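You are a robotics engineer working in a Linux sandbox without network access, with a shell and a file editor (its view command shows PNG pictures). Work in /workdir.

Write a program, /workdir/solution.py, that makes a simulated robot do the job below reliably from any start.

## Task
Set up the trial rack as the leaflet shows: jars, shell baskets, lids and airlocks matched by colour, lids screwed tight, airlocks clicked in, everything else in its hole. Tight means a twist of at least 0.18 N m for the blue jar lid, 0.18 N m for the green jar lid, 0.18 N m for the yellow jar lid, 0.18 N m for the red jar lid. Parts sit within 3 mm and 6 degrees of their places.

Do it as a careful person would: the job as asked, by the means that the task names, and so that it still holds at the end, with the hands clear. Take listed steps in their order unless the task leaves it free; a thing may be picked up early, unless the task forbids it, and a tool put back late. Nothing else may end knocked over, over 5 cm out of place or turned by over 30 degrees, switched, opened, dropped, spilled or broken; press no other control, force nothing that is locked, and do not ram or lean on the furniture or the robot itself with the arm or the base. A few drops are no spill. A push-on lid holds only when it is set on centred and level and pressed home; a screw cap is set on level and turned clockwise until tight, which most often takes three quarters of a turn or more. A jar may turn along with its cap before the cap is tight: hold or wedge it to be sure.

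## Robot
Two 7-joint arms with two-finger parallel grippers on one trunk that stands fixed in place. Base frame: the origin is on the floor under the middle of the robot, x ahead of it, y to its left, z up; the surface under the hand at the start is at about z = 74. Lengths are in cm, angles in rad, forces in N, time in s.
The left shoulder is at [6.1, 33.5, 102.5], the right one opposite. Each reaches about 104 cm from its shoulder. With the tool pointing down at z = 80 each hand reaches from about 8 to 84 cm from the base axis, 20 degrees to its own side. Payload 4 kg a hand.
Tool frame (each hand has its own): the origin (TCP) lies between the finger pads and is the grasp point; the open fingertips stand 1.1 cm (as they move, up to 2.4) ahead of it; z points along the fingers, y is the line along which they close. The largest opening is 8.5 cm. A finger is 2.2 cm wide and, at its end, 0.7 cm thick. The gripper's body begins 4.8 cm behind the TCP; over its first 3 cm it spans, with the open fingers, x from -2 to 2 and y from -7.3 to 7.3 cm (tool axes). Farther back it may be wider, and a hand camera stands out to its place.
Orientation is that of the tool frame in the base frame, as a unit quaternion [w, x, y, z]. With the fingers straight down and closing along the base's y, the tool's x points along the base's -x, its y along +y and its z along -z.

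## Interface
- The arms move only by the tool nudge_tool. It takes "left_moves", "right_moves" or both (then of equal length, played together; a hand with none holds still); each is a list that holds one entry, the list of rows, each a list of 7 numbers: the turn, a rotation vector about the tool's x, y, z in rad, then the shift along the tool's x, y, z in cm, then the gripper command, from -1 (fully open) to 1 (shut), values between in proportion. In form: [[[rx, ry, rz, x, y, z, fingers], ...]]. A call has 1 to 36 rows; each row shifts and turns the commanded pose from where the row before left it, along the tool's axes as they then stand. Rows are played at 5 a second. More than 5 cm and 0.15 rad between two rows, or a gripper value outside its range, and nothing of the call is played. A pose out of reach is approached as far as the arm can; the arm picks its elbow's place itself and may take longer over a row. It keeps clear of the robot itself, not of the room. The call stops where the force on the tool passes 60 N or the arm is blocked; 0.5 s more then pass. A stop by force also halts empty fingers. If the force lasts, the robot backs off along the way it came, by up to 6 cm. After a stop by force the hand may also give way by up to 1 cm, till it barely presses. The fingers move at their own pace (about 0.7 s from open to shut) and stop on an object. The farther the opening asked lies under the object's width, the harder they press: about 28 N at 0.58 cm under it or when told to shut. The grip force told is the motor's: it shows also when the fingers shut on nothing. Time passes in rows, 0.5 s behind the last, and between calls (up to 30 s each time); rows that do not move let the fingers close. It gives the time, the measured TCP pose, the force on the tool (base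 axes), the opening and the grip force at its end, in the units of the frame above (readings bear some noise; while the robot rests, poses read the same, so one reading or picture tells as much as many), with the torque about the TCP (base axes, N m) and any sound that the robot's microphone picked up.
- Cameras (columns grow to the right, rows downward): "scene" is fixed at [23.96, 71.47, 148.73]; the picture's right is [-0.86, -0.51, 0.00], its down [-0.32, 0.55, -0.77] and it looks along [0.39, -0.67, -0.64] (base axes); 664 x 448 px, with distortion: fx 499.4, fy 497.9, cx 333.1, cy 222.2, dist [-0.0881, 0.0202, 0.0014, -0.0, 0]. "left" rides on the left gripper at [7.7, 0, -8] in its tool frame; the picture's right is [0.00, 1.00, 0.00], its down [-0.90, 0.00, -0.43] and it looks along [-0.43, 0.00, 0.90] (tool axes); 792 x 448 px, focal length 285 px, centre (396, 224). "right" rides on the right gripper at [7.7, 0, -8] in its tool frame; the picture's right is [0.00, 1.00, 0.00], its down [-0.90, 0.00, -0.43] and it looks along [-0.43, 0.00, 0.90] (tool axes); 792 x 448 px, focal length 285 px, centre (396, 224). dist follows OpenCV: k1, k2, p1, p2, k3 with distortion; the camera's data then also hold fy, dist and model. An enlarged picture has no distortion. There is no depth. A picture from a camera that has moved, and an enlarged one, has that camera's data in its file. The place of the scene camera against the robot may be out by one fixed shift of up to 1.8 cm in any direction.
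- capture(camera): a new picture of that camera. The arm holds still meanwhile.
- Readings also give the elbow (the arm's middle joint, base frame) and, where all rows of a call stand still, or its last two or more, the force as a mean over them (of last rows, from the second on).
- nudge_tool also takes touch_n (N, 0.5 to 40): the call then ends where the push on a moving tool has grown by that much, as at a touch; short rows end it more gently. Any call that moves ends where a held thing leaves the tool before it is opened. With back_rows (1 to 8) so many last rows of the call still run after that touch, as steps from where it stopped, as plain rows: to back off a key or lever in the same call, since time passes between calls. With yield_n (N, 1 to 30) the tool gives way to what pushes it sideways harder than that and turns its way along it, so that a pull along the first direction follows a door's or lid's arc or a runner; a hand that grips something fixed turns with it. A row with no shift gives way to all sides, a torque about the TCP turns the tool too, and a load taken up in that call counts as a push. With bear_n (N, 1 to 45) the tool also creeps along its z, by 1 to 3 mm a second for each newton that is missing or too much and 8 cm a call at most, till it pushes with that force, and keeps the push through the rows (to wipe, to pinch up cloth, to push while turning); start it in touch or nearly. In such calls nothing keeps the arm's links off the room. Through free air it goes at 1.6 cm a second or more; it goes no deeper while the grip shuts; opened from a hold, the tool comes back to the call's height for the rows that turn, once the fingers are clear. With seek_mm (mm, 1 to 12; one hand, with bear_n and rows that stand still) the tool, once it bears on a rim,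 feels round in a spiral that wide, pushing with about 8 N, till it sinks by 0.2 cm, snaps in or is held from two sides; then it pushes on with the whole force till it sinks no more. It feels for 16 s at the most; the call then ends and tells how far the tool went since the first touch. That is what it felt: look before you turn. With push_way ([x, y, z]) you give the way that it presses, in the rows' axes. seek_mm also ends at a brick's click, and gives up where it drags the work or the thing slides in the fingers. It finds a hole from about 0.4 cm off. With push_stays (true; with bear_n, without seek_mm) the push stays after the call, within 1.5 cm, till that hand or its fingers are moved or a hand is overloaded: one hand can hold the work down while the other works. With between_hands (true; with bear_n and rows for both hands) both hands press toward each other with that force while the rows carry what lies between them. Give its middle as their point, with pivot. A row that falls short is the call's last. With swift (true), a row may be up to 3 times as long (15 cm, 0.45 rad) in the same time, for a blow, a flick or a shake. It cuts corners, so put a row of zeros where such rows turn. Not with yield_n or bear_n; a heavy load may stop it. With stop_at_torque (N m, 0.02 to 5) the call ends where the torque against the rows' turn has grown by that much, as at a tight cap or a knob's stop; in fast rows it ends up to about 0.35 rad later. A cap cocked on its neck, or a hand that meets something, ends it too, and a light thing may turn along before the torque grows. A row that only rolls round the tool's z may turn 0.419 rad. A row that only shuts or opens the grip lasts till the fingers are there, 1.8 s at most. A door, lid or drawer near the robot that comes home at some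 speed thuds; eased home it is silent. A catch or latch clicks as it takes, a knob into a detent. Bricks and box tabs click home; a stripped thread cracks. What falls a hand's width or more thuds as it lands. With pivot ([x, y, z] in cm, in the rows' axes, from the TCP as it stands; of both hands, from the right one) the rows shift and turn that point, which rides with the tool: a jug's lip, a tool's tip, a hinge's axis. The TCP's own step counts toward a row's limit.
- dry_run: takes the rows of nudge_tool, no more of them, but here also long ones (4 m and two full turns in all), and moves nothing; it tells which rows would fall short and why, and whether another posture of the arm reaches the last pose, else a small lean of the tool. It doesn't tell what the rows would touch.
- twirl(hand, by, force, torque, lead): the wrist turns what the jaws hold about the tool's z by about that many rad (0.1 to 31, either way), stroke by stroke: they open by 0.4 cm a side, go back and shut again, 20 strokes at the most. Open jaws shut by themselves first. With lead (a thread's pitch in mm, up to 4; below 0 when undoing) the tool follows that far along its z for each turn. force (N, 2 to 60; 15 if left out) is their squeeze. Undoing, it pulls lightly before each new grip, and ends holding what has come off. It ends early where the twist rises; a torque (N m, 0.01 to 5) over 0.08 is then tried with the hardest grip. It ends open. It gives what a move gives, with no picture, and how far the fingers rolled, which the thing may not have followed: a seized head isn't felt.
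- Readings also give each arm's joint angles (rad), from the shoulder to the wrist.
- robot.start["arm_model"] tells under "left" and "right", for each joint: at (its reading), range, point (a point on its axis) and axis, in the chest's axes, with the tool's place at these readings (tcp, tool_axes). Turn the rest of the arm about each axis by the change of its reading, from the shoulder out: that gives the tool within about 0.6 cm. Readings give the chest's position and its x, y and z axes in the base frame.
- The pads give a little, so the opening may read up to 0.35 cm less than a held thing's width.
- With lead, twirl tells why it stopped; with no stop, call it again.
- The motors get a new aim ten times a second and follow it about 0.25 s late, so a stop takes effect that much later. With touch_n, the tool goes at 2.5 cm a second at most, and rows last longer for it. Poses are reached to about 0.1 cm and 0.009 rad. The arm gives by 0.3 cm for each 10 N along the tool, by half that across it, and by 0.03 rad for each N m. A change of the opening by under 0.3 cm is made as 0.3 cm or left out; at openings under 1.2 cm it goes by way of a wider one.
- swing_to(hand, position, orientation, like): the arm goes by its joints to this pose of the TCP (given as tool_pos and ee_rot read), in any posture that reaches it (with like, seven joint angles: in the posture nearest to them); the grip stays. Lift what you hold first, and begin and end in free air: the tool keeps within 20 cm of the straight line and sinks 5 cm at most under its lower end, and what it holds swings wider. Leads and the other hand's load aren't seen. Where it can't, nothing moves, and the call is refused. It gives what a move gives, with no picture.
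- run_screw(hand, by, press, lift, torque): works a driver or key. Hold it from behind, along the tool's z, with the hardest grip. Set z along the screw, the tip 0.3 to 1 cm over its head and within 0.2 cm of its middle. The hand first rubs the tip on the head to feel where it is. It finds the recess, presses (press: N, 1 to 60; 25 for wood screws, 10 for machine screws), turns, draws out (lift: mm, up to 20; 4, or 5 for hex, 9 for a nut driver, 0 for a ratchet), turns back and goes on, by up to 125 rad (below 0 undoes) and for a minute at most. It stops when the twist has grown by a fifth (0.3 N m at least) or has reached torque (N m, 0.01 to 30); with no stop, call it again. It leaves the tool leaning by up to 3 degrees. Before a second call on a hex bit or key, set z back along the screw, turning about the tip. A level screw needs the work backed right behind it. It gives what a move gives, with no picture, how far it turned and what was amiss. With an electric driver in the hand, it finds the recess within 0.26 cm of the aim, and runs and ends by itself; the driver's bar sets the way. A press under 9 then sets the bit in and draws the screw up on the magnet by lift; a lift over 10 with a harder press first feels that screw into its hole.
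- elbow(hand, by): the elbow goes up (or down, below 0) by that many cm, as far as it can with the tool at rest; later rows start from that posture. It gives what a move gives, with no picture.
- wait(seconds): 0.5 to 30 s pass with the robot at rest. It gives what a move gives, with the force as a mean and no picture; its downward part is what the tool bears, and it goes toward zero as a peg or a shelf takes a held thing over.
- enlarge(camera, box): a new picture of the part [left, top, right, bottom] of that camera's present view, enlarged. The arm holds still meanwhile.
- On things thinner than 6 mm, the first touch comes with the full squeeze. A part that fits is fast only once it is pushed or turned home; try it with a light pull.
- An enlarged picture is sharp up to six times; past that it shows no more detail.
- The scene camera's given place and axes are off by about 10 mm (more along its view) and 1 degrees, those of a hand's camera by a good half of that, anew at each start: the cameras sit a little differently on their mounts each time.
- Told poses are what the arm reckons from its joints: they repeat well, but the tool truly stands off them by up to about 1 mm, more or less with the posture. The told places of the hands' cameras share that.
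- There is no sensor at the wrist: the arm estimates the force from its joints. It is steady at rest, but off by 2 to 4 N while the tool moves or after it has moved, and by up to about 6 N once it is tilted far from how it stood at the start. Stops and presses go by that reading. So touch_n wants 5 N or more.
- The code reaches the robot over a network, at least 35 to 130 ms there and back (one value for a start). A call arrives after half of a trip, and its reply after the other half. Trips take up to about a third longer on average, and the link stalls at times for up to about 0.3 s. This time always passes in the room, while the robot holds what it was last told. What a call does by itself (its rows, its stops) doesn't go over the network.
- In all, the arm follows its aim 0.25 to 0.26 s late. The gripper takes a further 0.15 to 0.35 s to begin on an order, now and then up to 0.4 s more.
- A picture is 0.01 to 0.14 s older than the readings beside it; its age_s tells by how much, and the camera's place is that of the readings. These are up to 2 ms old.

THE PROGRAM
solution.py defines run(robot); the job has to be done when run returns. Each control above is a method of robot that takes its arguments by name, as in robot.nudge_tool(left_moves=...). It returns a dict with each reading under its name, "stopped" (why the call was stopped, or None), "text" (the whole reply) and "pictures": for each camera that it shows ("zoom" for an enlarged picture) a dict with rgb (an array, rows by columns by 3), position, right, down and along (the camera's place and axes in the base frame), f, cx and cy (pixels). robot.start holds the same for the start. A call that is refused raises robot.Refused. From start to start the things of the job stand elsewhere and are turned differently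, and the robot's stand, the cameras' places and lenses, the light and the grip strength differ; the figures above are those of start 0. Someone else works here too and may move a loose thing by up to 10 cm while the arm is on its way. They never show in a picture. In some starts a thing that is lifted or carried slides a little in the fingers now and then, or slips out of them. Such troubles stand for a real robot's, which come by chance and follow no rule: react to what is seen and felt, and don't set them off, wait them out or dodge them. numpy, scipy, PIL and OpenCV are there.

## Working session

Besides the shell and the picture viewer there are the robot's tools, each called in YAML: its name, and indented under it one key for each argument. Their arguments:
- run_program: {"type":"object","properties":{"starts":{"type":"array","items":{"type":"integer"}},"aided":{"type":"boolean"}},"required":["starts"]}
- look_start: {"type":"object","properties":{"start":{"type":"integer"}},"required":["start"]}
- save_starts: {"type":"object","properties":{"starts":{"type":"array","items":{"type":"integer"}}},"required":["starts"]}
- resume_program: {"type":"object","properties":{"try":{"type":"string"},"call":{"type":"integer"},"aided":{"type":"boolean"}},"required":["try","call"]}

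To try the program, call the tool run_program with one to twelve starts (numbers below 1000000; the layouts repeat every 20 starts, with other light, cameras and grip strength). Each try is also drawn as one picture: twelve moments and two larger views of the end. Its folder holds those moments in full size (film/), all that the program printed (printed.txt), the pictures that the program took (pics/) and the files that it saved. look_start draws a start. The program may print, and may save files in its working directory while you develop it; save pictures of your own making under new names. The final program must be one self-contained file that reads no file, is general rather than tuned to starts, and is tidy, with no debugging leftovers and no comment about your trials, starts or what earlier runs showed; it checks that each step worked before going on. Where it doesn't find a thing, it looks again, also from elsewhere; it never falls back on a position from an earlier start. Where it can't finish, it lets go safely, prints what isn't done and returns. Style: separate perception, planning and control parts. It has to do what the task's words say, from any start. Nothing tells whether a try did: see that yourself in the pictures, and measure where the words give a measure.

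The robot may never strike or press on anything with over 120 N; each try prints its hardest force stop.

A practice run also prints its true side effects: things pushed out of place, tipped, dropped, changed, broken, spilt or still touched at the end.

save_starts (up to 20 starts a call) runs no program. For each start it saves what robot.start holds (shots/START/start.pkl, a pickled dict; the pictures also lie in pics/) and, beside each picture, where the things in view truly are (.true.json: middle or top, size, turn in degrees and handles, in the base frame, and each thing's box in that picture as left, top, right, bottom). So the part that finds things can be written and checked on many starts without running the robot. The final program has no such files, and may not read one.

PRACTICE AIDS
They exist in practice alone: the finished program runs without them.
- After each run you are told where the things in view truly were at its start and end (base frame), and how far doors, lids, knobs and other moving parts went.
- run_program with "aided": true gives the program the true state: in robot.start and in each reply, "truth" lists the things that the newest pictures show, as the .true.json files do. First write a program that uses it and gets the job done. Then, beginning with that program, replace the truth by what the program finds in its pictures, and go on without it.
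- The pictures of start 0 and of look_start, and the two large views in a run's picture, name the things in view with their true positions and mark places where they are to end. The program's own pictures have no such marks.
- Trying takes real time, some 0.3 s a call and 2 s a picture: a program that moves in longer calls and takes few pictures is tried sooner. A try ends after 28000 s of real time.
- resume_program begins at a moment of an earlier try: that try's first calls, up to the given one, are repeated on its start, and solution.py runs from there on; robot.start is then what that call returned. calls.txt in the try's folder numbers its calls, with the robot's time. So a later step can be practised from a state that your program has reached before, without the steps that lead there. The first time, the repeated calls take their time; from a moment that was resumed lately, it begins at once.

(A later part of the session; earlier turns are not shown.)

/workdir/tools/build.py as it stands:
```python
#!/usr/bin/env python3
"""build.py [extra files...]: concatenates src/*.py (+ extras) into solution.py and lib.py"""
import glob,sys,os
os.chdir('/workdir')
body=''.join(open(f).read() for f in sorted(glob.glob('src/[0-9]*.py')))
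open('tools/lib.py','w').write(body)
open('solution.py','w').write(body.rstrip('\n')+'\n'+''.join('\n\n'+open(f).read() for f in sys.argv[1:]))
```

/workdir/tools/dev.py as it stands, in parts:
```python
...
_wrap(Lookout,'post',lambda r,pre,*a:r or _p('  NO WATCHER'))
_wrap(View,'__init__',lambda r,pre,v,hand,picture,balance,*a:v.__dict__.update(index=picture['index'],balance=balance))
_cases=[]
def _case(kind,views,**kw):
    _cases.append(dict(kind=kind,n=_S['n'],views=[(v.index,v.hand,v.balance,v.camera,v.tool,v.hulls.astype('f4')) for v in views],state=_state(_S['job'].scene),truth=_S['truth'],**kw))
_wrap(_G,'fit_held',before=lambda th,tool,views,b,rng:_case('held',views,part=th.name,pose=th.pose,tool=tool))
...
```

run_program:
  starts: [42,45,46,48,49,50,51,54,55,57,58,59]
  aided: true

```text
start 42: the program crashed; ended at 40 s after 13 calls; force stops 0; side effects: none; picture: runs/014_start42/film.png
truly, at the start (base frame, cm): blue trial jar middle [63.0, -28.0, 78.9], turned -90.0 degrees; blue shell basket middle [53.1, 42.8, 76.0], turned 13.0 degrees; green trial jar middle [63.0, 18.0, 78.9], turned -90.0 degrees; green shell basket middle [57.9, -41.5, 78.5], turned 87.0 degrees; yellow trial jar middle [64.8, 28.5, 78.9], turned 135.0 degrees; yellow shell basket middle [54.5, -28.0, 78.5], turned -90.0 degrees; red trial jar middle [68.3, -37.6, 78.9], turned -149.0 degrees; red shell basket middle [54.7, 28.3, 78.5], turned -120.0 degrees; small vinegar bottle middle [37.2, -40.5, 79.6], turned 28.0 degrees; small pink funnel middle [38.0, -10.9, 77.8], turned 68.0 degrees; dosing cup middle [45.9, 7.1, 77.2], turned -86.0 degrees; batch marker middle [44.0, -1.0, 77.9], turned -90.0 degrees; blue jar lid middle [35.6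, 26.9, 76.5], turned -56.0 degrees; blue airlock middle [67.3, -47.0, 78.0], turned -161.0 degrees; green jar lid middle [43.6, -23.2, 76.8], turned -157.0 degrees; green airlock middle [60.7, 38.1, 78.0], turned -11.0 degrees
truly, at the end (base frame, cm): blue trial jar middle [63.0, -28.0, 78.9], turned -90.0 degrees; blue shell basket middle [53.1, 42.8, 76.0], turned 13.0 degrees; green trial jar middle [63.0, 18.0, 78.9], turned -90.0 degrees; green shell basket middle [57.9, -41.5, 78.5], turned 87.0 degrees; yellow trial jar middle [64.8, 28.5, 78.9], turned 135.0 degrees; red shell basket middle [54.7, 28.3, 78.5], turned -120.0 degrees; small vinegar bottle middle [37.2, -40.5, 79.6], turned 28.0 degrees; dosing cup middle [45.9, 7.1, 77.2], turned -86.0 degrees; batch marker middle [44.0, -1.0, 77.9], turned -90.0 degrees; blue jar lid middle [35.6, 26.9, 76.5], turned -56.0 degrees; blue airlock middle [67.3, -47.0, 78.0], turned -161.0 degrees; green jar lid middle [43.6, -23.2, 76.8], turned -157.0 degrees; green airlock middle [60.7, 38.1, 78.0], turned -11.0 degrees; yellow jar lid middle [44.7, -38.4, 76.8], turned 90.0 degrees; yellow airlock middle [48.0, 17.3, 78.0], turned -14.0 degrees; red jar lid middle [41.2, 16.1, 76.8], turned 3.0 degrees
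Traceback (most recent call last):
  File "solution.py", line 2175, in run
    else: _run(_Robot(robot))
          ~~~~^^^^^^^^^^^^^^^
  File "solution.py", line 2080, in run
    job.work()
    ~~~~~~~~^^
  File "solution.py", line 2061, in work
    views = self.lookout.find_rack()
  File "solution.py", line 1715, in find_rack
    rough = find_rack(scene.rack, views, scene.rng)
  File "solution.py", line 797, in find_rack
    scores = np.concatenate([colour_scores(rack, part, views) for part in np.array_split(poses, 20)])
                             ~~~~~~~~~~~~~^^^^^^^^^^^^^^^^^^^
  File "solution.py", line 637, in colour_scores
    total += np.sum(shown * table[np.arange(len(patches)), view.label_at(pixels)], 1)
                                                           ~~~~~~~~~~~~~^^^^^^^^
  File "solution.py", line 595, in label_at
    return self.labels[self.index(pixels)]
                       ~~~~~~~~~~^^^^^^^^
TypeError: 'int' object is not callable

start 45: the program crashed; ended at 41 s after 12 calls; force stops 0; side effects: none; picture: runs/014_start45/film.png
truly, at the start (base frame, cm): blue trial jar middle [60.3, -28.2, 78.9], turned 159.0 degrees; blue shell basket middle [43.3, 34.4, 78.5], turned 55.0 degrees; green trial jar middle [58.0, 18.0, 78.9], turned -90.0 degrees; green shell basket middle [49.3, -34.3, 78.5], turned 161.0 degrees; yellow trial jar middle [59.4, 25.0, 78.9], turned -93.0 degrees; yellow shell basket middle [49.5, -28.0, 78.5], turned -90.0 degrees; red trial jar middle [58.0, -36.0, 78.9], turned -90.0 degrees; red shell basket middle [50.0, 26.0, 78.5], turned -90.0 degrees; small vinegar bottle middle [37.0, -46.1, 79.6], turned 14.0 degrees; small pink funnel middle [35.6, -8.0, 77.8], turned 154.0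 degrees; dosing cup middle [33.9, 7.9, 77.2], turned 89.0 degrees; batch marker middle [39.0, -1.0, 77.9], turned -90.0 degrees; blue jar lid middle [38.3, 25.7, 76.8], turned -179.0 degrees; blue airlock middle [57.2, -47.3, 78.0], turned 143.0 degrees; green jar lid middle [38.5, -18.4, 76.8], turned -4.0 degrees; green airlock middle [61.6, 31.1, 78.0], turned 34.0 degrees
truly, at the end (base frame, cm): blue trial jar middle [60.3, -28.2, 78.9], turned 159.0 degrees; blue shell basket middle [43.3, 34.4, 78.5], turned 55.0 degrees; green trial jar middle [58.0, 18.0, 78.9], turned -90.0 degrees; green shell basket middle [49.3, -34.3, 78.5], turned 161.0 degrees; yellow trial jar middle [59.4, 25.0, 78.9], turned -93.0 degrees; yellow shell basket middle [49.5, -28.0, 78.5], turned -90.0 degrees; red trial jar middle [58.0, -36.0, 78.9], turned -90.0 degrees; red shell basket middle [50.0, 26.0, 78.5], turned -90.0 degrees; small vinegar bottle middle [37.0, -46.1, 79.6], turned 14.0 degrees; blue jar lid middle [38.3, 25.7, 76.8], turned -179.0 degrees; blue airlock middle [57.2, -47.3, 78.0], turned 143.0 degrees; green airlock middle [61.6, 31.1, 78.0], turned 34.0 degrees; yellow jar lid middle [35.0, -35.8, 76.8], turned 95.0 degrees; yellow airlock middle [46.3, 19.0, 78.0], turned 37.0 degrees; red jar lid middle [35.6, 16.7, 76.8], turned -70.0 degrees; red airlock middle [47.0, -45.8, 78.0], turned 151.0 degrees
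Traceback (most recent call last):
  File "solution.py", line 2175, in run
    else: _run(_Robot(robot))
          ~~~~^^^^^^^^^^^^^^^
  File "solution.py", line 2080, in run
    job.work()
    ~~~~~~~~^^
  File "solution.py", line 2061, in work
    views = self.lookout.find_rack()
  File "solution.py", line 1715, in find_rack
    rough = find_rack(scene.rack, views, scene.rng)
  File "solution.py", line 797, in find_rack
    scores = np.concatenate([colour_scores(rack, part, views) for part in np.array_split(poses, 20)])
                             ~~~~~~~~~~~~~^^^^^^^^^^^^^^^^^^^
  File "solution.py", line 637, in colour_scores
    total += np.sum(shown * table[np.arange(len(patches)), view.label_at(pixels)], 1)
                                                           ~~~~~~~~~~~~~^^^^^^^^
  File "solution.py", line 595, in label_at
    return self.labels[self.index(pixels)]
                       ~~~~~~~~~~^^^^^^^^
TypeError: 'int' object is not callable

start 46: the program crashed; ended at 32 s after 10 calls; force stops 0; side effects: none; picture: runs/014_start46/film.png
truly, at the start (base frame, cm): blue trial jar middle [63.0, -28.0, 78.9], turned -90.0 degrees; blue shell basket middle [56.9, 44.5, 76.0], turned -4.0 degrees; green trial jar middle [63.0, 18.0, 78.9], turned -90.0 degrees; green shell basket middle [52.3, -37.3, 78.5], turned 16.0 degrees; yellow trial jar middle [64.3, 27.1, 78.9], turned 32.0 degrees; yellow shell basket middle [54.5, -28.0, 78.5], turned -90.0 degrees; red trial jar middle [63.0, -36.0, 78.9], turned -90.0 degrees; red shell basket middle [53.0, 27.3, 78.5], turned 127.0 degrees; small vinegar bottle middle [37.2, -23.1, 79.6], turned 78.0 degrees; small pink funnel middle [44.0, -9.0, 77.8], turned -90.0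 degrees; dosing cup middle [40.0, -1.9, 77.2], turned -77.0 degrees; batch marker middle [44.0, -1.0, 77.9], turned -90.0 degrees; blue jar lid middle [41.8, 27.7, 76.8], turned -87.0 degrees; blue airlock middle [60.2, -41.7, 78.0], turned -3.0 degrees; green jar lid middle [46.3, -23.5, 76.8], turned 157.0 degrees; green airlock middle [66.8, 38.5, 78.0], turned 119.0 degrees
truly, at the end (base frame, cm): blue trial jar middle [63.0, -28.0, 78.9], turned -90.0 degrees; blue shell basket middle [56.9, 44.5, 76.0], turned -4.0 degrees; green trial jar middle [63.0, 18.0, 78.9], turned -90.0 degrees; green shell basket middle [52.3, -37.3, 78.5], turned 16.0 degrees; yellow trial jar middle [64.3, 27.1, 78.9], turned 32.0 degrees; red shell basket middle [53.0, 27.3, 78.5], turned 127.0 degrees; small vinegar bottle middle [37.2, -23.1, 79.6], turned 78.0 degrees; small pink funnel middle [44.0, -9.0, 77.8], turned -90.0 degrees; dosing cup middle [40.0, -1.9, 77.2], turned -77.0 degrees; batch marker middle [44.0, -1.0, 77.9], turned -90.0 degrees; blue jar lid middle [41.8, 27.7, 76.8], turned -87.0 degrees; blue airlock middle [60.2, -41.7, 78.0], turned -3.0 degrees; green jar lid middle [46.3, -23.5, 76.8], turned 157.0 degrees; green airlock middle [66.8, 38.5, 78.0], turned 119.0 degrees; yellow jar lid middle [37.5, -33.2, 76.8], turned 178.0 degrees; yellow airlock middle [56.8, 19.9, 78.0], turned -146.0 degrees
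Traceback (most recent call last):
  File "solution.py", line 2175, in run
    else: _run(_Robot(robot))
          ~~~~^^^^^^^^^^^^^^^
  File "solution.py", line 2080, in run
    job.work()
    ~~~~~~~~^^
  File "solution.py", line 2061, in work
    views = self.lookout.find_rack()
  File "solution.py", line 1715, in find_rack
    rough = find_rack(scene.rack, views, scene.rng)
  File "solution.py", line 797, in find_rack
    scores = np.concatenate([colour_scores(rack, part, views) for part in np.array_split(poses, 20)])
                             ~~~~~~~~~~~~~^^^^^^^^^^^^^^^^^^^
  File "solution.py", line 637, in colour_scores
    total += np.sum(shown * table[np.arange(len(patches)), view.label_at(pixels)], 1)
                                                           ~~~~~~~~~~~~~^^^^^^^^
  File "solution.py", line 595, in label_at
    return self.labels[self.index(pixels)]
                       ~~~~~~~~~~^^^^^^^^
TypeError: 'int' object is not callable

start 48: the program crashed; ended at 33 s after 10 calls; force stops 0; side effects: none; picture: runs/014_start48/film.png
truly, at the start (base frame, cm): blue trial jar middle [58.0, -13.0, 78.9], turned -90.0 degrees; blue shell basket middle [46.4, 51.9, 78.5], turned -105.0 degrees; green trial jar middle [55.7, 33.5, 78.9], turned -159.0 degrees; green shell basket middle [43.2, -20.8, 78.5], turned -22.0 degrees; yellow trial jar middle [58.0, 41.0, 78.9], turned -90.0 degrees; yellow shell basket middle [46.1, -11.9, 78.5], turned -119.0 degrees; red trial jar middle [58.0, -21.0, 78.9], turned -90.0 degrees; red shell basket middle [48.2, 44.2, 78.5], turned 139.0 degrees; small vinegar bottle middle [33.9, -0.8, 79.6], turned -118.0 degrees; small pink funnel middle [34.1, 15.4, 77.8], turned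 20.0 degrees; dosing cup middle [30.2, 23.6, 76.3], turned 46.0 degrees; batch marker middle [39.0, 14.0, 77.9], turned -90.0 degrees; blue jar lid middle [36.6, 41.5, 76.8], turned -166.0 degrees; blue airlock middle [58.3, -31.6, 78.0], turned -20.0 degrees; green jar lid middle [32.5, -10.2, 76.8], turned 143.0 degrees; green airlock middle [68.4, 44.7, 75.4], turned -88.0 degrees
truly, at the end (base frame, cm): blue trial jar middle [58.0, -13.0, 78.9], turned -90.0 degrees; blue shell basket middle [46.4, 51.9, 78.5], turned -105.0 degrees; green trial jar middle [55.7, 33.5, 78.9], turned -159.0 degrees; green shell basket middle [43.2, -20.8, 78.5], turned -22.0 degrees; yellow trial jar middle [58.0, 41.0, 78.9], turned -90.0 degrees; yellow shell basket middle [46.1, -11.9, 78.5], turned -119.0 degrees; red trial jar middle [58.0, -21.0, 78.9], turned -90.0 degrees; red shell basket middle [48.2, 44.2, 78.5], turned 139.0 degrees; small vinegar bottle middle [33.9, -0.8, 79.6], turned -118.0 degrees; small pink funnel middle [34.1, 15.4, 77.8], turned 20.0 degrees; dosing cup middle [30.2, 23.6, 76.3], turned 46.0 degrees; batch marker middle [39.0, 14.0, 77.9], turned -90.0 degrees; blue jar lid middle [36.6, 41.5, 76.8], turned -166.0 degrees; green jar lid middle [32.5, -10.2, 76.8], turned 143.0 degrees; green airlock middle [68.4, 44.7, 75.4], turned -88.0 degrees; yellow jar lid middle [34.3, -21.9, 76.8], turned 101.0 degrees
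Traceback (most recent call last):
  File "solution.py", line 2175, in run
    else: _run(_Robot(robot))
          ~~~~^^^^^^^^^^^^^^^
  File "solution.py", line 2080, in run
    job.work()
    ~~~~~~~~^^
  File "solution.py", line 2061, in work
    views = self.lookout.find_rack()
  File "solution.py", line 1715, in find_rack
    rough = find_rack(scene.rack, views, scene.rng)
  File "solution.py", line 797, in find_rack
    scores = np.concatenate([colour_scores(rack, part, views) for part in np.array_split(poses, 20)])
                             ~~~~~~~~~~~~~^^^^^^^^^^^^^^^^^^^
  File "solution.py", line 637, in colour_scores
    total += np.sum(shown * table[np.arange(len(patches)), view.label_at(pixels)], 1)
                                                           ~~~~~~~~~~~~~^^^^^^^^
  File "solution.py", line 595, in label_at
    return self.labels[self.index(pixels)]
                       ~~~~~~~~~~^^^^^^^^
TypeError: 'int' object is not callable

start 49: the program crashed; ended at 32 s after 10 calls; force stops 0; side effects: none; picture: runs/014_start49/film.png
truly, at the start (base frame, cm): blue trial jar middle [56.8, -23.9, 78.9], turned -75.0 degrees; blue shell basket middle [41.5, 40.3, 78.5], turned -84.0 degrees; green trial jar middle [50.5, 22.3, 78.9], turned -64.0 degrees; green shell basket middle [45.0, -31.0, 78.5], turned -90.0 degrees; yellow trial jar middle [53.0, 31.0, 78.9], turned -90.0 degrees; yellow shell basket middle [45.6, -22.6, 78.5], turned -44.0 degrees; red trial jar middle [58.8, -32.8, 78.9], turned -81.0 degrees; red shell basket middle [41.2, 34.1, 78.5], turned 176.0 degrees; small vinegar bottle middle [39.3, -40.0, 79.6], turned 78.0 degrees; small pink funnel middle [31.8, -7.6, 77.8], turned -122.0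 degrees; dosing cup middle [38.1, 16.5, 77.2], turned -109.0 degrees; batch marker middle [34.0, 4.0, 77.9], turned -90.0 degrees; blue jar lid middle [32.1, 33.8, 76.8], turned -43.0 degrees; blue airlock middle [56.3, -43.4, 78.0], turned 100.0 degrees; green jar lid middle [32.2, -23.2, 76.8], turned -136.0 degrees; green airlock middle [54.3, 37.6, 78.0], turned 56.0 degrees
truly, at the end (base frame, cm): blue trial jar middle [56.8, -23.9, 78.9], turned -75.0 degrees; blue shell basket middle [41.5, 40.3, 78.5], turned -84.0 degrees; green trial jar middle [50.5, 22.3, 78.9], turned -64.0 degrees; green shell basket middle [45.0, -31.0, 78.5], turned -90.0 degrees; yellow trial jar middle [53.0, 31.0, 78.9], turned -90.0 degrees; yellow shell basket middle [45.6, -22.6, 78.5], turned -44.0 degrees; red trial jar middle [58.8, -32.8, 78.9], turned -81.0 degrees; red shell basket middle [41.2, 34.1, 78.5], turned 176.0 degrees; small vinegar bottle middle [39.3, -40.0, 79.6], turned 78.0 degrees; small pink funnel middle [31.8, -7.6, 77.8], turned -122.0 degrees; dosing cup middle [38.1, 16.5, 77.2], turned -109.0 degrees; batch marker middle [34.0, 4.0, 77.9], turned -90.0 degrees; blue jar lid middle [32.1, 33.8, 76.8], turned -43.0 degrees; blue airlock middle [56.3, -43.4, 78.0], turned 100.0 degrees; green jar lid middle [32.2, -23.2, 76.8], turned -136.0 degrees; green airlock middle [54.3, 37.6, 78.0], turned 56.0 degrees
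Traceback (most recent call last):
  File "solution.py", line 2175, in run
    else: _run(_Robot(robot))
          ~~~~^^^^^^^^^^^^^^^
  File "solution.py", line 2080, in run
    job.work()
    ~~~~~~~~^^
  File "solution.py", line 2061, in work
    views = self.lookout.find_rack()
  File "solution.py", line 1715, in find_rack
    rough = find_rack(scene.rack, views, scene.rng)
  File "solution.py", line 797, in find_rack
    scores = np.concatenate([colour_scores(rack, part, views) for part in np.array_split(poses, 20)])
                             ~~~~~~~~~~~~~^^^^^^^^^^^^^^^^^^^
  File "solution.py", line 637, in colour_scores
    total += np.sum(shown * table[np.arange(len(patches)), view.label_at(pixels)], 1)
                                                           ~~~~~~~~~~~~~^^^^^^^^
  File "solution.py", line 595, in label_at
    return self.labels[self.index(pixels)]
                       ~~~~~~~~~~^^^^^^^^
TypeError: 'int' object is not callable

start 50: the program crashed; ended at 32 s after 10 calls; force stops 0; side effects: none; picture: runs/014_start50/film.png
truly, at the start (base frame, cm): blue trial jar middle [63.0, -18.0, 78.9], turned -90.0 degrees; blue shell basket middle [51.2, 45.7, 78.5], turned -100.0 degrees; green trial jar middle [64.7, 27.6, 78.9], turned 101.0 degrees; green shell basket middle [55.0, -26.0, 78.5], turned -90.0 degrees; yellow trial jar middle [68.1, 39.6, 78.9], turned 46.0 degrees; yellow shell basket middle [54.5, -18.0, 78.5], turned -90.0 degrees; red trial jar middle [63.0, -26.0, 78.9], turned -90.0 degrees; red shell basket middle [55.0, 36.0, 78.5], turned -90.0 degrees; small vinegar bottle middle [46.6, -37.8, 79.6], turned 156.0 degrees; small pink funnel middle [35.6, 8.6, 76.9], turned 8.0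 degrees; dosing cup middle [46.6, 21.6, 77.2], turned -154.0 degrees; batch marker middle [44.0, 9.0, 77.9], turned -90.0 degrees; blue jar lid middle [41.6, 43.1, 76.8], turned -86.0 degrees; blue airlock middle [67.1, -36.4, 78.0], turned 71.0 degrees; green jar lid middle [42.4, -14.2, 76.8], turned -107.0 degrees; green airlock middle [63.2, 47.3, 78.0], turned 167.0 degrees
truly, at the end (base frame, cm): blue trial jar middle [63.0, -18.0, 78.9], turned -90.0 degrees; blue shell basket middle [51.2, 45.7, 78.5], turned -100.0 degrees; green trial jar middle [64.7, 27.6, 78.9], turned 101.0 degrees; green shell basket middle [55.0, -26.0, 78.5], turned -90.0 degrees; yellow trial jar middle [68.1, 39.6, 78.9], turned 46.0 degrees; yellow shell basket middle [54.5, -18.0, 78.5], turned -90.0 degrees; red trial jar middle [63.0, -26.0, 78.9], turned -90.0 degrees; red shell basket middle [55.0, 36.0, 78.5], turned -90.0 degrees; small vinegar bottle middle [46.6, -37.8, 79.6], turned 156.0 degrees; small pink funnel middle [35.6, 8.6, 76.9], turned 8.0 degrees; dosing cup middle [46.6, 21.6, 77.2], turned -154.0 degrees; batch marker middle [44.0, 9.0, 77.9], turned -90.0 degrees; blue jar lid middle [41.6, 43.1, 76.8], turned -86.0 degrees; blue airlock middle [67.1, -36.4, 78.0], turned 71.0 degrees; green jar lid middle [42.4, -14.2, 76.8], turned -107.0 degrees; green airlock middle [63.2, 47.3, 78.0], turned 167.0 degrees
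Traceback (most recent call last):
  File "solution.py", line 2175, in run
    else: _run(_Robot(robot))
          ~~~~^^^^^^^^^^^^^^^
  File "solution.py", line 2080, in run
    job.work()
    ~~~~~~~~^^
  File "solution.py", line 2061, in work
    views = self.lookout.find_rack()
  File "solution.py", line 1715, in find_rack
    rough = find_rack(scene.rack, views, scene.rng)
  File "solution.py", line 797, in find_rack
    scores = np.concatenate([colour_scores(rack, part, views) for part in np.array_split(poses, 20)])
                             ~~~~~~~~~~~~~^^^^^^^^^^^^^^^^^^^
  File "solution.py", line 637, in colour_scores
    total += np.sum(shown * table[np.arange(len(patches)), view.label_at(pixels)], 1)
                                                           ~~~~~~~~~~~~~^^^^^^^^
  File "solution.py", line 595, in label_at
    return self.labels[self.index(pixels)]
                       ~~~~~~~~~~^^^^^^^^
TypeError: 'int' object is not callable

start 51: the program crashed; ended at 32 s after 10 calls; force stops 0; side effects: none; picture: runs/014_start51/film.png
truly, at the start (base frame, cm): blue trial jar middle [70.9, -28.3, 78.9], turned -142.0 degrees; blue shell basket middle [57.2, 34.4, 78.5], turned -24.0 degrees; green trial jar middle [68.0, 18.0, 78.9], turned -90.0 degrees; green shell basket middle [61.6, -36.8, 78.5], turned 47.0 degrees; yellow trial jar middle [71.3, 27.2, 78.9], turned 168.0 degrees; yellow shell basket middle [54.5, -28.0, 78.5], turned -31.0 degrees; red trial jar middle [71.9, -36.3, 78.9], turned 75.0 degrees; red shell basket middle [60.0, 26.0, 78.5], turned -90.0 degrees; small vinegar bottle middle [52.1, -18.7, 79.6], turned 60.0 degrees; small pink funnel middle [44.1, -9.0, 77.8], turned -21.0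 degrees; dosing cup middle [45.1, 0.5, 77.2], turned 114.0 degrees; batch marker middle [49.0, -1.0, 77.9], turned -90.0 degrees; blue jar lid middle [47.0, 32.1, 76.8], turned -46.0 degrees; blue airlock middle [65.8, -49.5, 77.1], turned 140.0 degrees; green jar lid middle [43.9, -31.6, 76.8], turned 0.0 degrees; green airlock middle [72.0, 38.1, 78.0], turned 18.0 degrees
truly, at the end (base frame, cm): blue trial jar middle [70.9, -28.3, 78.9], turned -142.0 degrees; blue shell basket middle [57.2, 34.4, 78.5], turned -24.0 degrees; green trial jar middle [68.0, 18.0, 78.9], turned -90.0 degrees; green shell basket middle [61.6, -36.8, 78.5], turned 47.0 degrees; yellow trial jar middle [71.3, 27.2, 78.9], turned 168.0 degrees; yellow shell basket middle [54.5, -28.0, 78.5], turned -31.0 degrees; red trial jar middle [71.9, -36.3, 78.9], turned 75.0 degrees; red shell basket middle [60.0, 26.0, 78.5], turned -90.0 degrees; small vinegar bottle middle [52.1, -18.7, 79.6], turned 60.0 degrees; small pink funnel middle [44.1, -9.0, 77.8], turned -21.0 degrees; dosing cup middle [45.1, 0.5, 77.2], turned 114.0 degrees; batch marker middle [49.0, -1.0, 77.9], turned -90.0 degrees; blue jar lid middle [47.0, 32.1, 76.8], turned -46.0 degrees; blue airlock middle [65.8, -49.5, 77.1], turned 140.0 degrees; green jar lid middle [43.9, -31.6, 76.8], turned 0.0 degrees; green airlock middle [72.0, 38.1, 78.0], turned 18.0 degrees
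Traceback (most recent call last):
  File "solution.py", line 2175, in run
    else: _run(_Robot(robot))
          ~~~~^^^^^^^^^^^^^^^
  File "solution.py", line 2080, in run
    job.work()
    ~~~~~~~~^^
  File "solution.py", line 2061, in work
    views = self.lookout.find_rack()
  File "solution.py", line 1715, in find_rack
    rough = find_rack(scene.rack, views, scene.rng)
  File "solution.py", line 797, in find_rack
    scores = np.concatenate([colour_scores(rack, part, views) for part in np.array_split(poses, 20)])
                             ~~~~~~~~~~~~~^^^^^^^^^^^^^^^^^^^
  File "solution.py", line 637, in colour_scores
    total += np.sum(shown * table[np.arange(len(patches)), view.label_at(pixels)], 1)
                                                           ~~~~~~~~~~~~~^^^^^^^^
  File "solution.py", line 595, in label_at
    return self.labels[self.index(pixels)]
                       ~~~~~~~~~~^^^^^^^^
TypeError: 'int' object is not callable

start 54: the program crashed; ended at 31 s after 10 calls; force stops 0; side effects: none; picture: runs/014_start54/film.png
truly, at the start (base frame, cm): blue trial jar middle [63.2, -22.1, 78.9], turned 19.0 degrees; blue shell basket middle [49.9, 39.3, 78.5], turned -5.0 degrees; green trial jar middle [63.0, 23.0, 78.9], turned -90.0 degrees; green shell basket middle [55.0, -31.0, 78.5], turned -90.0 degrees; yellow trial jar middle [63.0, 31.0, 78.9], turned -90.0 degrees; yellow shell basket middle [49.6, -23.7, 78.5], turned -68.0 degrees; red trial jar middle [65.8, -32.6, 78.9], turned 155.0 degrees; red shell basket middle [49.7, 30.5, 78.5], turned 145.0 degrees; small vinegar bottle middle [40.3, -19.7, 79.6], turned 117.0 degrees; small pink funnel middle [37.3, -4.3, 77.8], turned 89.0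 degrees; dosing cup middle [37.5, 4.4, 77.2], turned 135.0 degrees; batch marker middle [44.0, 4.0, 77.9], turned -90.0 degrees; blue jar lid middle [40.5, 32.8, 76.8], turned -136.0 degrees; blue airlock middle [67.6, -52.4, 75.4], turned -173.0 degrees; green jar lid middle [35.8, -29.0, 76.6], turned -95.0 degrees; green airlock middle [67.6, 42.6, 78.0], turned -99.0 degrees
truly, at the end (base frame, cm): blue trial jar middle [63.2, -22.1, 78.9], turned 19.0 degrees; blue shell basket middle [49.9, 39.3, 78.5], turned -5.0 degrees; green trial jar middle [63.0, 23.0, 78.9], turned -90.0 degrees; green shell basket middle [55.0, -31.0, 78.5], turned -90.0 degrees; yellow trial jar middle [63.0, 31.0, 78.9], turned -90.0 degrees; yellow shell basket middle [49.6, -23.7, 78.5], turned -68.0 degrees; red trial jar middle [65.8, -32.6, 78.9], turned 155.0 degrees; red shell basket middle [49.7, 30.5, 78.5], turned 145.0 degrees; small vinegar bottle middle [40.3, -19.7, 79.6], turned 117.0 degrees; small pink funnel middle [37.3, -4.3, 77.8], turned 89.0 degrees; dosing cup middle [37.5, 4.4, 77.2], turned 135.0 degrees; batch marker middle [44.0, 4.0, 77.9], turned -90.0 degrees; blue jar lid middle [40.5, 32.8, 76.8], turned -136.0 degrees; blue airlock middle [67.6, -52.4, 75.4], turned -173.0 degrees; green jar lid middle [35.8, -29.0, 76.6], turned -95.0 degrees; green airlock middle [67.6, 42.6, 78.0], turned -99.0 degrees
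Traceback (most recent call last):
  File "solution.py", line 2175, in run
    else: _run(_Robot(robot))
          ~~~~^^^^^^^^^^^^^^^
  File "solution.py", line 2080, in run
    job.work()
    ~~~~~~~~^^
  File "solution.py", line 2061, in work
    views = self.lookout.find_rack()
  File "solution.py", line 1715, in find_rack
    rough = find_rack(scene.rack, views, scene.rng)
  File "solution.py", line 797, in find_rack
    scores = np.concatenate([colour_scores(rack, part, views) for part in np.array_split(poses, 20)])
                             ~~~~~~~~~~~~~^^^^^^^^^^^^^^^^^^^
  File "solution.py", line 637, in colour_scores
    total += np.sum(shown * table[np.arange(len(patches)), view.label_at(pixels)], 1)
                                                           ~~~~~~~~~~~~~^^^^^^^^
  File "solution.py", line 595, in label_at
    return self.labels[self.index(pixels)]
                       ~~~~~~~~~~^^^^^^^^
TypeError: 'int' object is not callable

start 55: the program crashed; ended at 29 s after 8 calls; force stops 0; side effects: none; picture: runs/014_start55/film.png
truly, at the start (base frame, cm): blue trial jar middle [58.0, -28.0, 78.9], turned -90.0 degrees; blue shell basket middle [45.8, 32.9, 78.5], turned -178.0 degrees; green trial jar middle [61.8, 17.5, 78.9], turned 137.0 degrees; green shell basket middle [48.1, -36.6, 78.5], turned 175.0 degrees; yellow trial jar middle [58.0, 26.0, 78.9], turned -90.0 degrees; yellow shell basket middle [49.5, -28.0, 78.5], turned -90.0 degrees; red trial jar middle [65.5, -37.0, 78.6], turned 127.0 degrees; red shell basket middle [50.0, 26.0, 78.5], turned -90.0 degrees; small vinegar bottle middle [41.4, -13.9, 79.6], turned 123.0 degrees; small pink funnel middle [31.0, -0.4, 76.9], turned -126.0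 degrees; dosing cup middle [34.9, -9.7, 77.2], turned -158.0 degrees; batch marker middle [39.0, -1.0, 77.9], turned -90.0 degrees; blue jar lid middle [38.3, 29.6, 76.8], turned -25.0 degrees; blue airlock middle [59.9, -47.4, 78.0], turned -70.0 degrees; green jar lid middle [42.9, -27.7, 76.8], turned -8.0 degrees; green airlock middle [63.1, 44.5, 75.4], turned -179.0 degrees
truly, at the end (base frame, cm): blue trial jar middle [58.0, -28.0, 78.9], turned -90.0 degrees; blue shell basket middle [45.8, 32.9, 78.5], turned -178.0 degrees; green trial jar middle [61.8, 17.5, 78.9], turned 137.0 degrees; green shell basket middle [48.1, -36.6, 78.5], turned 175.0 degrees; yellow trial jar middle [58.0, 26.0, 78.9], turned -90.0 degrees; yellow shell basket middle [49.5, -28.0, 78.5], turned -90.0 degrees; red shell basket middle [50.0, 26.0, 78.5], turned -90.0 degrees; small vinegar bottle middle [41.4, -13.9, 79.6], turned 123.0 degrees; small pink funnel middle [31.0, -0.4, 76.9], turned -126.0 degrees; dosing cup middle [34.9, -9.7, 77.2], turned -158.0 degrees; batch marker middle [39.0, -1.0, 77.9], turned -90.0 degrees; blue jar lid middle [38.3, 29.6, 76.8], turned -25.0 degrees; blue airlock middle [59.9, -47.4, 78.0], turned -70.0 degrees; green jar lid middle [42.9, -27.7, 76.8], turned -8.0 degrees; green airlock middle [63.1, 44.5, 75.4], turned -179.0 degrees; yellow jar lid middle [43.4, -43.9, 76.8], turned -87.0 degrees
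Traceback (most recent call last):
  File "solution.py", line 2175, in run
    else: _run(_Robot(robot))
          ~~~~^^^^^^^^^^^^^^^
  File "solution.py", line 2080, in run
    job.work()
    ~~~~~~~~^^
  File "solution.py", line 2061, in work
    views = self.lookout.find_rack()
  File "solution.py", line 1715, in find_rack
    rough = find_rack(scene.rack, views, scene.rng)
  File "solution.py", line 797, in find_rack
    scores = np.concatenate([colour_scores(rack, part, views) for part in np.array_split(poses, 20)])
                             ~~~~~~~~~~~~~^^^^^^^^^^^^^^^^^^^
  File "solution.py", line 637, in colour_scores
    total += np.sum(shown * table[np.arange(len(patches)), view.label_at(pixels)], 1)
                                                           ~~~~~~~~~~~~~^^^^^^^^
  File "solution.py", line 595, in label_at
    return self.labels[self.index(pixels)]
                       ~~~~~~~~~~^^^^^^^^
TypeError: 'int' object is not callable

start 57: the program crashed; ended at 32 s after 10 calls; force stops 0; side effects: none; picture: runs/014_start57/film.png
truly, at the start (base frame, cm): blue trial jar middle [63.0, -18.0, 78.9], turned -90.0 degrees; blue shell basket middle [50.1, 47.9, 78.5], turned -9.0 degrees; green trial jar middle [66.5, 28.7, 78.9], turned 70.0 degrees; green shell basket middle [53.6, -26.2, 78.5], turned -37.0 degrees; yellow trial jar middle [63.0, 36.0, 78.9], turned -90.0 degrees; yellow shell basket middle [47.7, -11.7, 78.5], turned -89.0 degrees; red trial jar middle [62.6, -27.2, 78.9], turned -90.0 degrees; red shell basket middle [55.0, 36.0, 78.5], turned -90.0 degrees; small vinegar bottle middle [44.6, -33.4, 79.6], turned 90.0 degrees; small pink funnel middle [38.7, 1.9, 77.8], turned 67.0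 degrees; dosing cup middle [37.2, 10.8, 77.2], turned -67.0 degrees; batch marker middle [44.0, 9.0, 77.9], turned -90.0 degrees; blue jar lid middle [44.2, 39.6, 76.8], turned 150.0 degrees; blue airlock middle [65.4, -35.3, 78.0], turned -39.0 degrees; green jar lid middle [35.7, -21.6, 76.5], turned -28.0 degrees; green airlock middle [70.0, 49.0, 77.1], turned -175.0 degrees
truly, at the end (base frame, cm): blue trial jar middle [63.0, -18.0, 78.9], turned -90.0 degrees; blue shell basket middle [50.1, 47.9, 78.5], turned -9.0 degrees; green trial jar middle [66.5, 28.7, 78.9], turned 70.0 degrees; green shell basket middle [53.6, -26.2, 78.5], turned -37.0 degrees; yellow trial jar middle [63.0, 36.0, 78.9], turned -90.0 degrees; yellow shell basket middle [47.7, -11.7, 78.5], turned -89.0 degrees; red trial jar middle [62.6, -27.2, 78.9], turned -90.0 degrees; red shell basket middle [55.0, 36.0, 78.5], turned -90.0 degrees; small vinegar bottle middle [44.6, -33.4, 79.6], turned 90.0 degrees; small pink funnel middle [38.7, 1.9, 77.8], turned 67.0 degrees; dosing cup middle [37.2, 10.8, 77.2], turned -67.0 degrees; batch marker middle [44.0, 9.0, 77.9], turned -90.0 degrees; blue jar lid middle [44.2, 39.6, 76.8], turned 150.0 degrees; blue airlock middle [65.4, -35.3, 78.0], turned -39.0 degrees; green jar lid middle [35.7, -21.6, 76.5], turned -28.0 degrees; green airlock middle [70.0, 49.0, 77.1], turned -175.0 degrees
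Traceback (most recent call last):
  File "solution.py", line 2175, in run
    else: _run(_Robot(robot))
          ~~~~^^^^^^^^^^^^^^^
  File "solution.py", line 2080, in run
    job.work()
    ~~~~~~~~^^
  File "solution.py", line 2061, in work
    views = self.lookout.find_rack()
  File "solution.py", line 1715, in find_rack
    rough = find_rack(scene.rack, views, scene.rng)
  File "solution.py", line 797, in find_rack
    scores = np.concatenate([colour_scores(rack, part, views) for part in np.array_split(poses, 20)])
                             ~~~~~~~~~~~~~^^^^^^^^^^^^^^^^^^^
  File "solution.py", line 637, in colour_scores
    total += np.sum(shown * table[np.arange(len(patches)), view.label_at(pixels)], 1)
                                                           ~~~~~~~~~~~~~^^^^^^^^
  File "solution.py", line 595, in label_at
    return self.labels[self.index(pixels)]
                       ~~~~~~~~~~^^^^^^^^
TypeError: 'int' object is not callable

start 58: the program crashed; ended at 32 s after 10 calls; force stops 0; side effects: none; picture: runs/014_start58/film.png
truly, at the start (base frame, cm): blue trial jar middle [71.9, -32.4, 78.9], turned 173.0 degrees; blue shell basket middle [59.8, 36.8, 78.5], turned -95.0 degrees; green trial jar middle [73.0, 18.0, 78.9], turned -90.0 degrees; green shell basket middle [64.0, -41.2, 78.5], turned 85.0 degrees; yellow trial jar middle [73.0, 26.0, 78.9], turned -90.0 degrees; yellow shell basket middle [63.9, -29.8, 78.5], turned 112.0 degrees; red trial jar middle [81.2, -34.7, 78.5], turned 108.0 degrees; red shell basket middle [65.0, 26.0, 78.5], turned -90.0 degrees; small vinegar bottle middle [57.2, -20.6, 79.6], turned -125.0 degrees; small pink funnel middle [45.6, 0.9, 76.9], turned -15.0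 degrees; dosing cup middle [48.3, 10.0, 77.2], turned 165.0 degrees; batch marker middle [54.0, -1.0, 77.9], turned -90.0 degrees; blue jar lid middle [45.6, 26.9, 76.5], turned -16.0 degrees; blue airlock middle [80.3, -43.9, 77.1], turned 67.0 degrees; green jar lid middle [52.0, -28.0, 76.8], turned 95.0 degrees; green airlock middle [72.2, 37.2, 78.0], turned -161.0 degrees
truly, at the end (base frame, cm): blue trial jar middle [71.9, -32.4, 78.9], turned 173.0 degrees; blue shell basket middle [59.8, 36.8, 78.5], turned -95.0 degrees; green trial jar middle [73.0, 18.0, 78.9], turned -90.0 degrees; green shell basket middle [64.0, -41.2, 78.5], turned 85.0 degrees; yellow trial jar middle [73.0, 26.0, 78.9], turned -90.0 degrees; yellow shell basket middle [63.9, -29.8, 78.5], turned 112.0 degrees; red trial jar middle [81.2, -34.7, 78.5], turned 108.0 degrees; red shell basket middle [65.0, 26.0, 78.5], turned -90.0 degrees; small vinegar bottle middle [57.2, -20.6, 79.6], turned -125.0 degrees; small pink funnel middle [45.6, 0.9, 76.9], turned -15.0 degrees; dosing cup middle [48.3, 10.0, 77.2], turned 165.0 degrees; batch marker middle [54.0, -1.0, 77.9], turned -90.0 degrees; blue jar lid middle [45.6, 26.9, 76.5], turned -16.0 degrees; blue airlock middle [80.3, -43.9, 77.1], turned 67.0 degrees; green jar lid middle [52.0, -28.0, 76.8], turned 95.0 degrees; green airlock middle [72.2, 37.2, 78.0], turned -161.0 degrees
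Traceback (most recent call last):
  File "solution.py", line 2175, in run
    else: _run(_Robot(robot))
          ~~~~^^^^^^^^^^^^^^^
  File "solution.py", line 2080, in run
    job.work()
    ~~~~~~~~^^
  File "solution.py", line 2061, in work
    views = self.lookout.find_rack()
  File "solution.py", line 1715, in find_rack
    rough = find_rack(scene.rack, views, scene.rng)
  File "solution.py", line 797, in find_rack
    scores = np.concatenate([colour_scores(rack, part, views) for part in np.array_split(poses, 20)])
                             ~~~~~~~~~~~~~^^^^^^^^^^^^^^^^^^^
  File "solution.py", line 637, in colour_scores
    total += np.sum(shown * table[np.arange(len(patches)), view.label_at(pixels)], 1)
                                                           ~~~~~~~~~~~~~^^^^^^^^
  File "solution.py", line 595, in label_at
    return self.labels[self.index(pixels)]
                       ~~~~~~~~~~^^^^^^^^
TypeError: 'int' object is not callable

start 59: the program crashed; ended at 35 s after 12 calls; force stops 0; side effects: none; picture: runs/014_start59/film.png
truly, at the start (base frame, cm): blue trial jar middle [63.0, -28.0, 78.9], turned -90.0 degrees; blue shell basket middle [57.3, 43.2, 76.0], turned 56.0 degrees; green trial jar middle [65.2, 17.4, 78.9], turned 103.0 degrees; green shell basket middle [58.7, -41.2, 78.5], turned 165.0 degrees; yellow trial jar middle [67.2, 25.4, 78.9], turned 110.0 degrees; yellow shell basket middle [53.4, -31.4, 78.5], turned 149.0 degrees; red trial jar middle [66.3, -34.4, 78.9], turned -180.0 degrees; red shell basket middle [49.3, 25.4, 78.5], turned 107.0 degrees; small vinegar bottle middle [38.5, -26.5, 79.6], turned 171.0 degrees; small pink funnel middle [44.4, -11.5, 77.8], turned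 -84.0 degrees; dosing cup middle [39.4, 7.7, 77.2], turned 27.0 degrees; batch marker middle [44.0, -1.0, 77.9], turned -90.0 degrees; blue jar lid middle [41.0, 31.9, 76.8], turned 95.0 degrees; blue airlock middle [69.9, -49.5, 77.1], turned -54.0 degrees; green jar lid middle [46.0, -28.0, 76.8], turned -90.0 degrees; green airlock middle [63.0, 34.0, 78.0], turned -90.0 degrees
truly, at the end (base frame, cm): blue trial jar middle [63.0, -28.0, 78.9], turned -90.0 degrees; blue shell basket middle [57.3, 43.2, 76.0], turned 56.0 degrees; green trial jar middle [65.2, 17.4, 78.9], turned 103.0 degrees; green shell basket middle [58.7, -41.2, 78.5], turned 165.0 degrees; yellow trial jar middle [67.2, 25.4, 78.9], turned 110.0 degrees; red trial jar middle [66.3, -34.4, 78.9], turned -180.0 degrees; red shell basket middle [49.3, 25.4, 78.5], turned 107.0 degrees; small vinegar bottle middle [38.5, -26.5, 79.6], turned 171.0 degrees; small pink funnel middle [44.4, -11.5, 77.8], turned -84.0 degrees; dosing cup middle [39.4, 7.7, 77.2], turned 27.0 degrees; batch marker middle [44.0, -1.0, 77.9], turned -90.0 degrees; blue jar lid middle [41.0, 31.9, 76.8], turned 95.0 degrees; blue airlock middle [69.9, -49.5, 77.1], turned -54.0 degrees; green jar lid middle [46.0, -28.0, 76.8], turned -90.0 degrees; green airlock middle [63.0, 34.0, 78.0], turned -90.0 degrees; yellow jar lid middle [41.9, -41.0, 76.8], turned 53.0 degrees
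Traceback (most recent call last):
  File "solution.py", line 2175, in run
    else: _run(_Robot(robot))
          ~~~~^^^^^^^^^^^^^^^
  File "solution.py", line 2080, in run
    job.work()
    ~~~~~~~~^^
  File "solution.py", line 2061, in work
    views = self.lookout.find_rack()
  File "solution.py", line 1715, in find_rack
    rough = find_rack(scene.rack, views, scene.rng)
  File "solution.py", line 797, in find_rack
    scores = np.concatenate([colour_scores(rack, part, views) for part in np.array_split(poses, 20)])
                             ~~~~~~~~~~~~~^^^^^^^^^^^^^^^^^^^
  File "solution.py", line 637, in colour_scores
    total += np.sum(shown * table[np.arange(len(patches)), view.label_at(pixels)], 1)
                                                           ~~~~~~~~~~~~~^^^^^^^^
  File "solution.py", line 595, in label_at
    return self.labels[self.index(pixels)]
                       ~~~~~~~~~~^^^^^^^^
TypeError: 'int' object is not callable
```

```bash
cd /workdir; sed -i "s/v.__dict__.update(index=picture\['index'\]/v.__dict__.update(pic_no=picture['index']/; s/views=\[(v.index,v.hand/views=[(v.pic_no,v.hand/" tools/dev.py; grep -c pic_no tools/dev.py; rm -rf runs/014_*; python3 tools/build.py tools/dev.py
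```

```text
2
```

run_program:
  starts: [42]
  aided: true

```text
start 42: the program ran to its end; ended at 1696 s after 679 calls; force stops 0; side effects: none; picture: runs/015_start42/film.png
truly, at the start (base frame, cm): blue trial jar middle [63.0, -28.0, 78.9], turned -90.0 degrees; blue shell basket middle [53.1, 42.8, 76.0], turned 13.0 degrees; green trial jar middle [63.0, 18.0, 78.9], turned -90.0 degrees; green shell basket middle [57.9, -41.5, 78.5], turned 87.0 degrees; yellow trial jar middle [64.8, 28.5, 78.9], turned 135.0 degrees; yellow shell basket middle [54.5, -28.0, 78.5], turned -90.0 degrees; red trial jar middle [68.3, -37.6, 78.9], turned -149.0 degrees; red shell basket middle [54.7, 28.3, 78.5], turned -120.0 degrees; small vinegar bottle middle [37.2, -40.5, 79.6], turned 28.0 degrees; small pink funnel middle [38.0, -10.9, 77.8], turned 68.0 degrees; dosing cup middle [45.9, 7.1, 77.2], turned -86.0 degrees; batch marker middle [44.0, -1.0, 77.9], turned -90.0 degrees; blue jar lid middle [35.6, 26.9, 76.5], turned -56.0 degrees; blue airlock middle [67.3, -47.0, 78.0], turned -161.0 degrees; green jar lid middle [43.6, -23.2, 76.8], turned -157.0 degrees; green airlock middle [60.7, 38.1, 78.0], turned -11.0 degrees
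truly, at the end (base frame, cm): blue trial jar middle [62.1, 7.7, 79.7], turned -90.0 degrees; blue shell basket middle [62.1, 7.7, 81.5], turned -54.0 degrees; green trial jar middle [62.0, -0.8, 79.7], turned -88.0 degrees; green shell basket middle [62.1, -0.8, 81.5], turned 93.0 degrees; yellow trial jar middle [62.0, -9.3, 79.7], turned 90.0 degrees; red trial jar middle [62.0, -17.8, 79.7], turned 178.0 degrees; red shell basket middle [62.0, -17.8, 81.5], turned -118.0 degrees; small vinegar bottle middle [54.6, 8.0, 80.4], turned 35.0 degrees; small pink funnel middle [54.6, -0.5, 78.8], turned 74.0 degrees; dosing cup middle [54.7, -9.0, 78.0], turned -79.0 degrees; batch marker middle [47.5, -6.6, 77.9], turned -90.0 degrees; blue jar lid middle [62.1, 7.7, 84.4], turned 151.0 degrees; blue airlock middle [62.1, 7.7, 88.4], turned -153.0 degrees; green jar lid middle [62.0, -0.8, 84.4], turned 25.0 degrees; green airlock middle [62.0, -0.8, 88.4], turned -4.0 degrees; yellow jar lid middle [62.0, -9.3, 84.4], turned -93.0 degrees
Looking again: the blue jar is not where it was.
Looking again: the blue jar is not where it was.
Looking again: the left hand did not get through (stopped in row 8 (left hand): the held thing left the tool; the commanded pose is now the measured one).
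Looking again: the marker is not to be seen.
Looking again: the marker is not to be seen.
Not done: marker.
```

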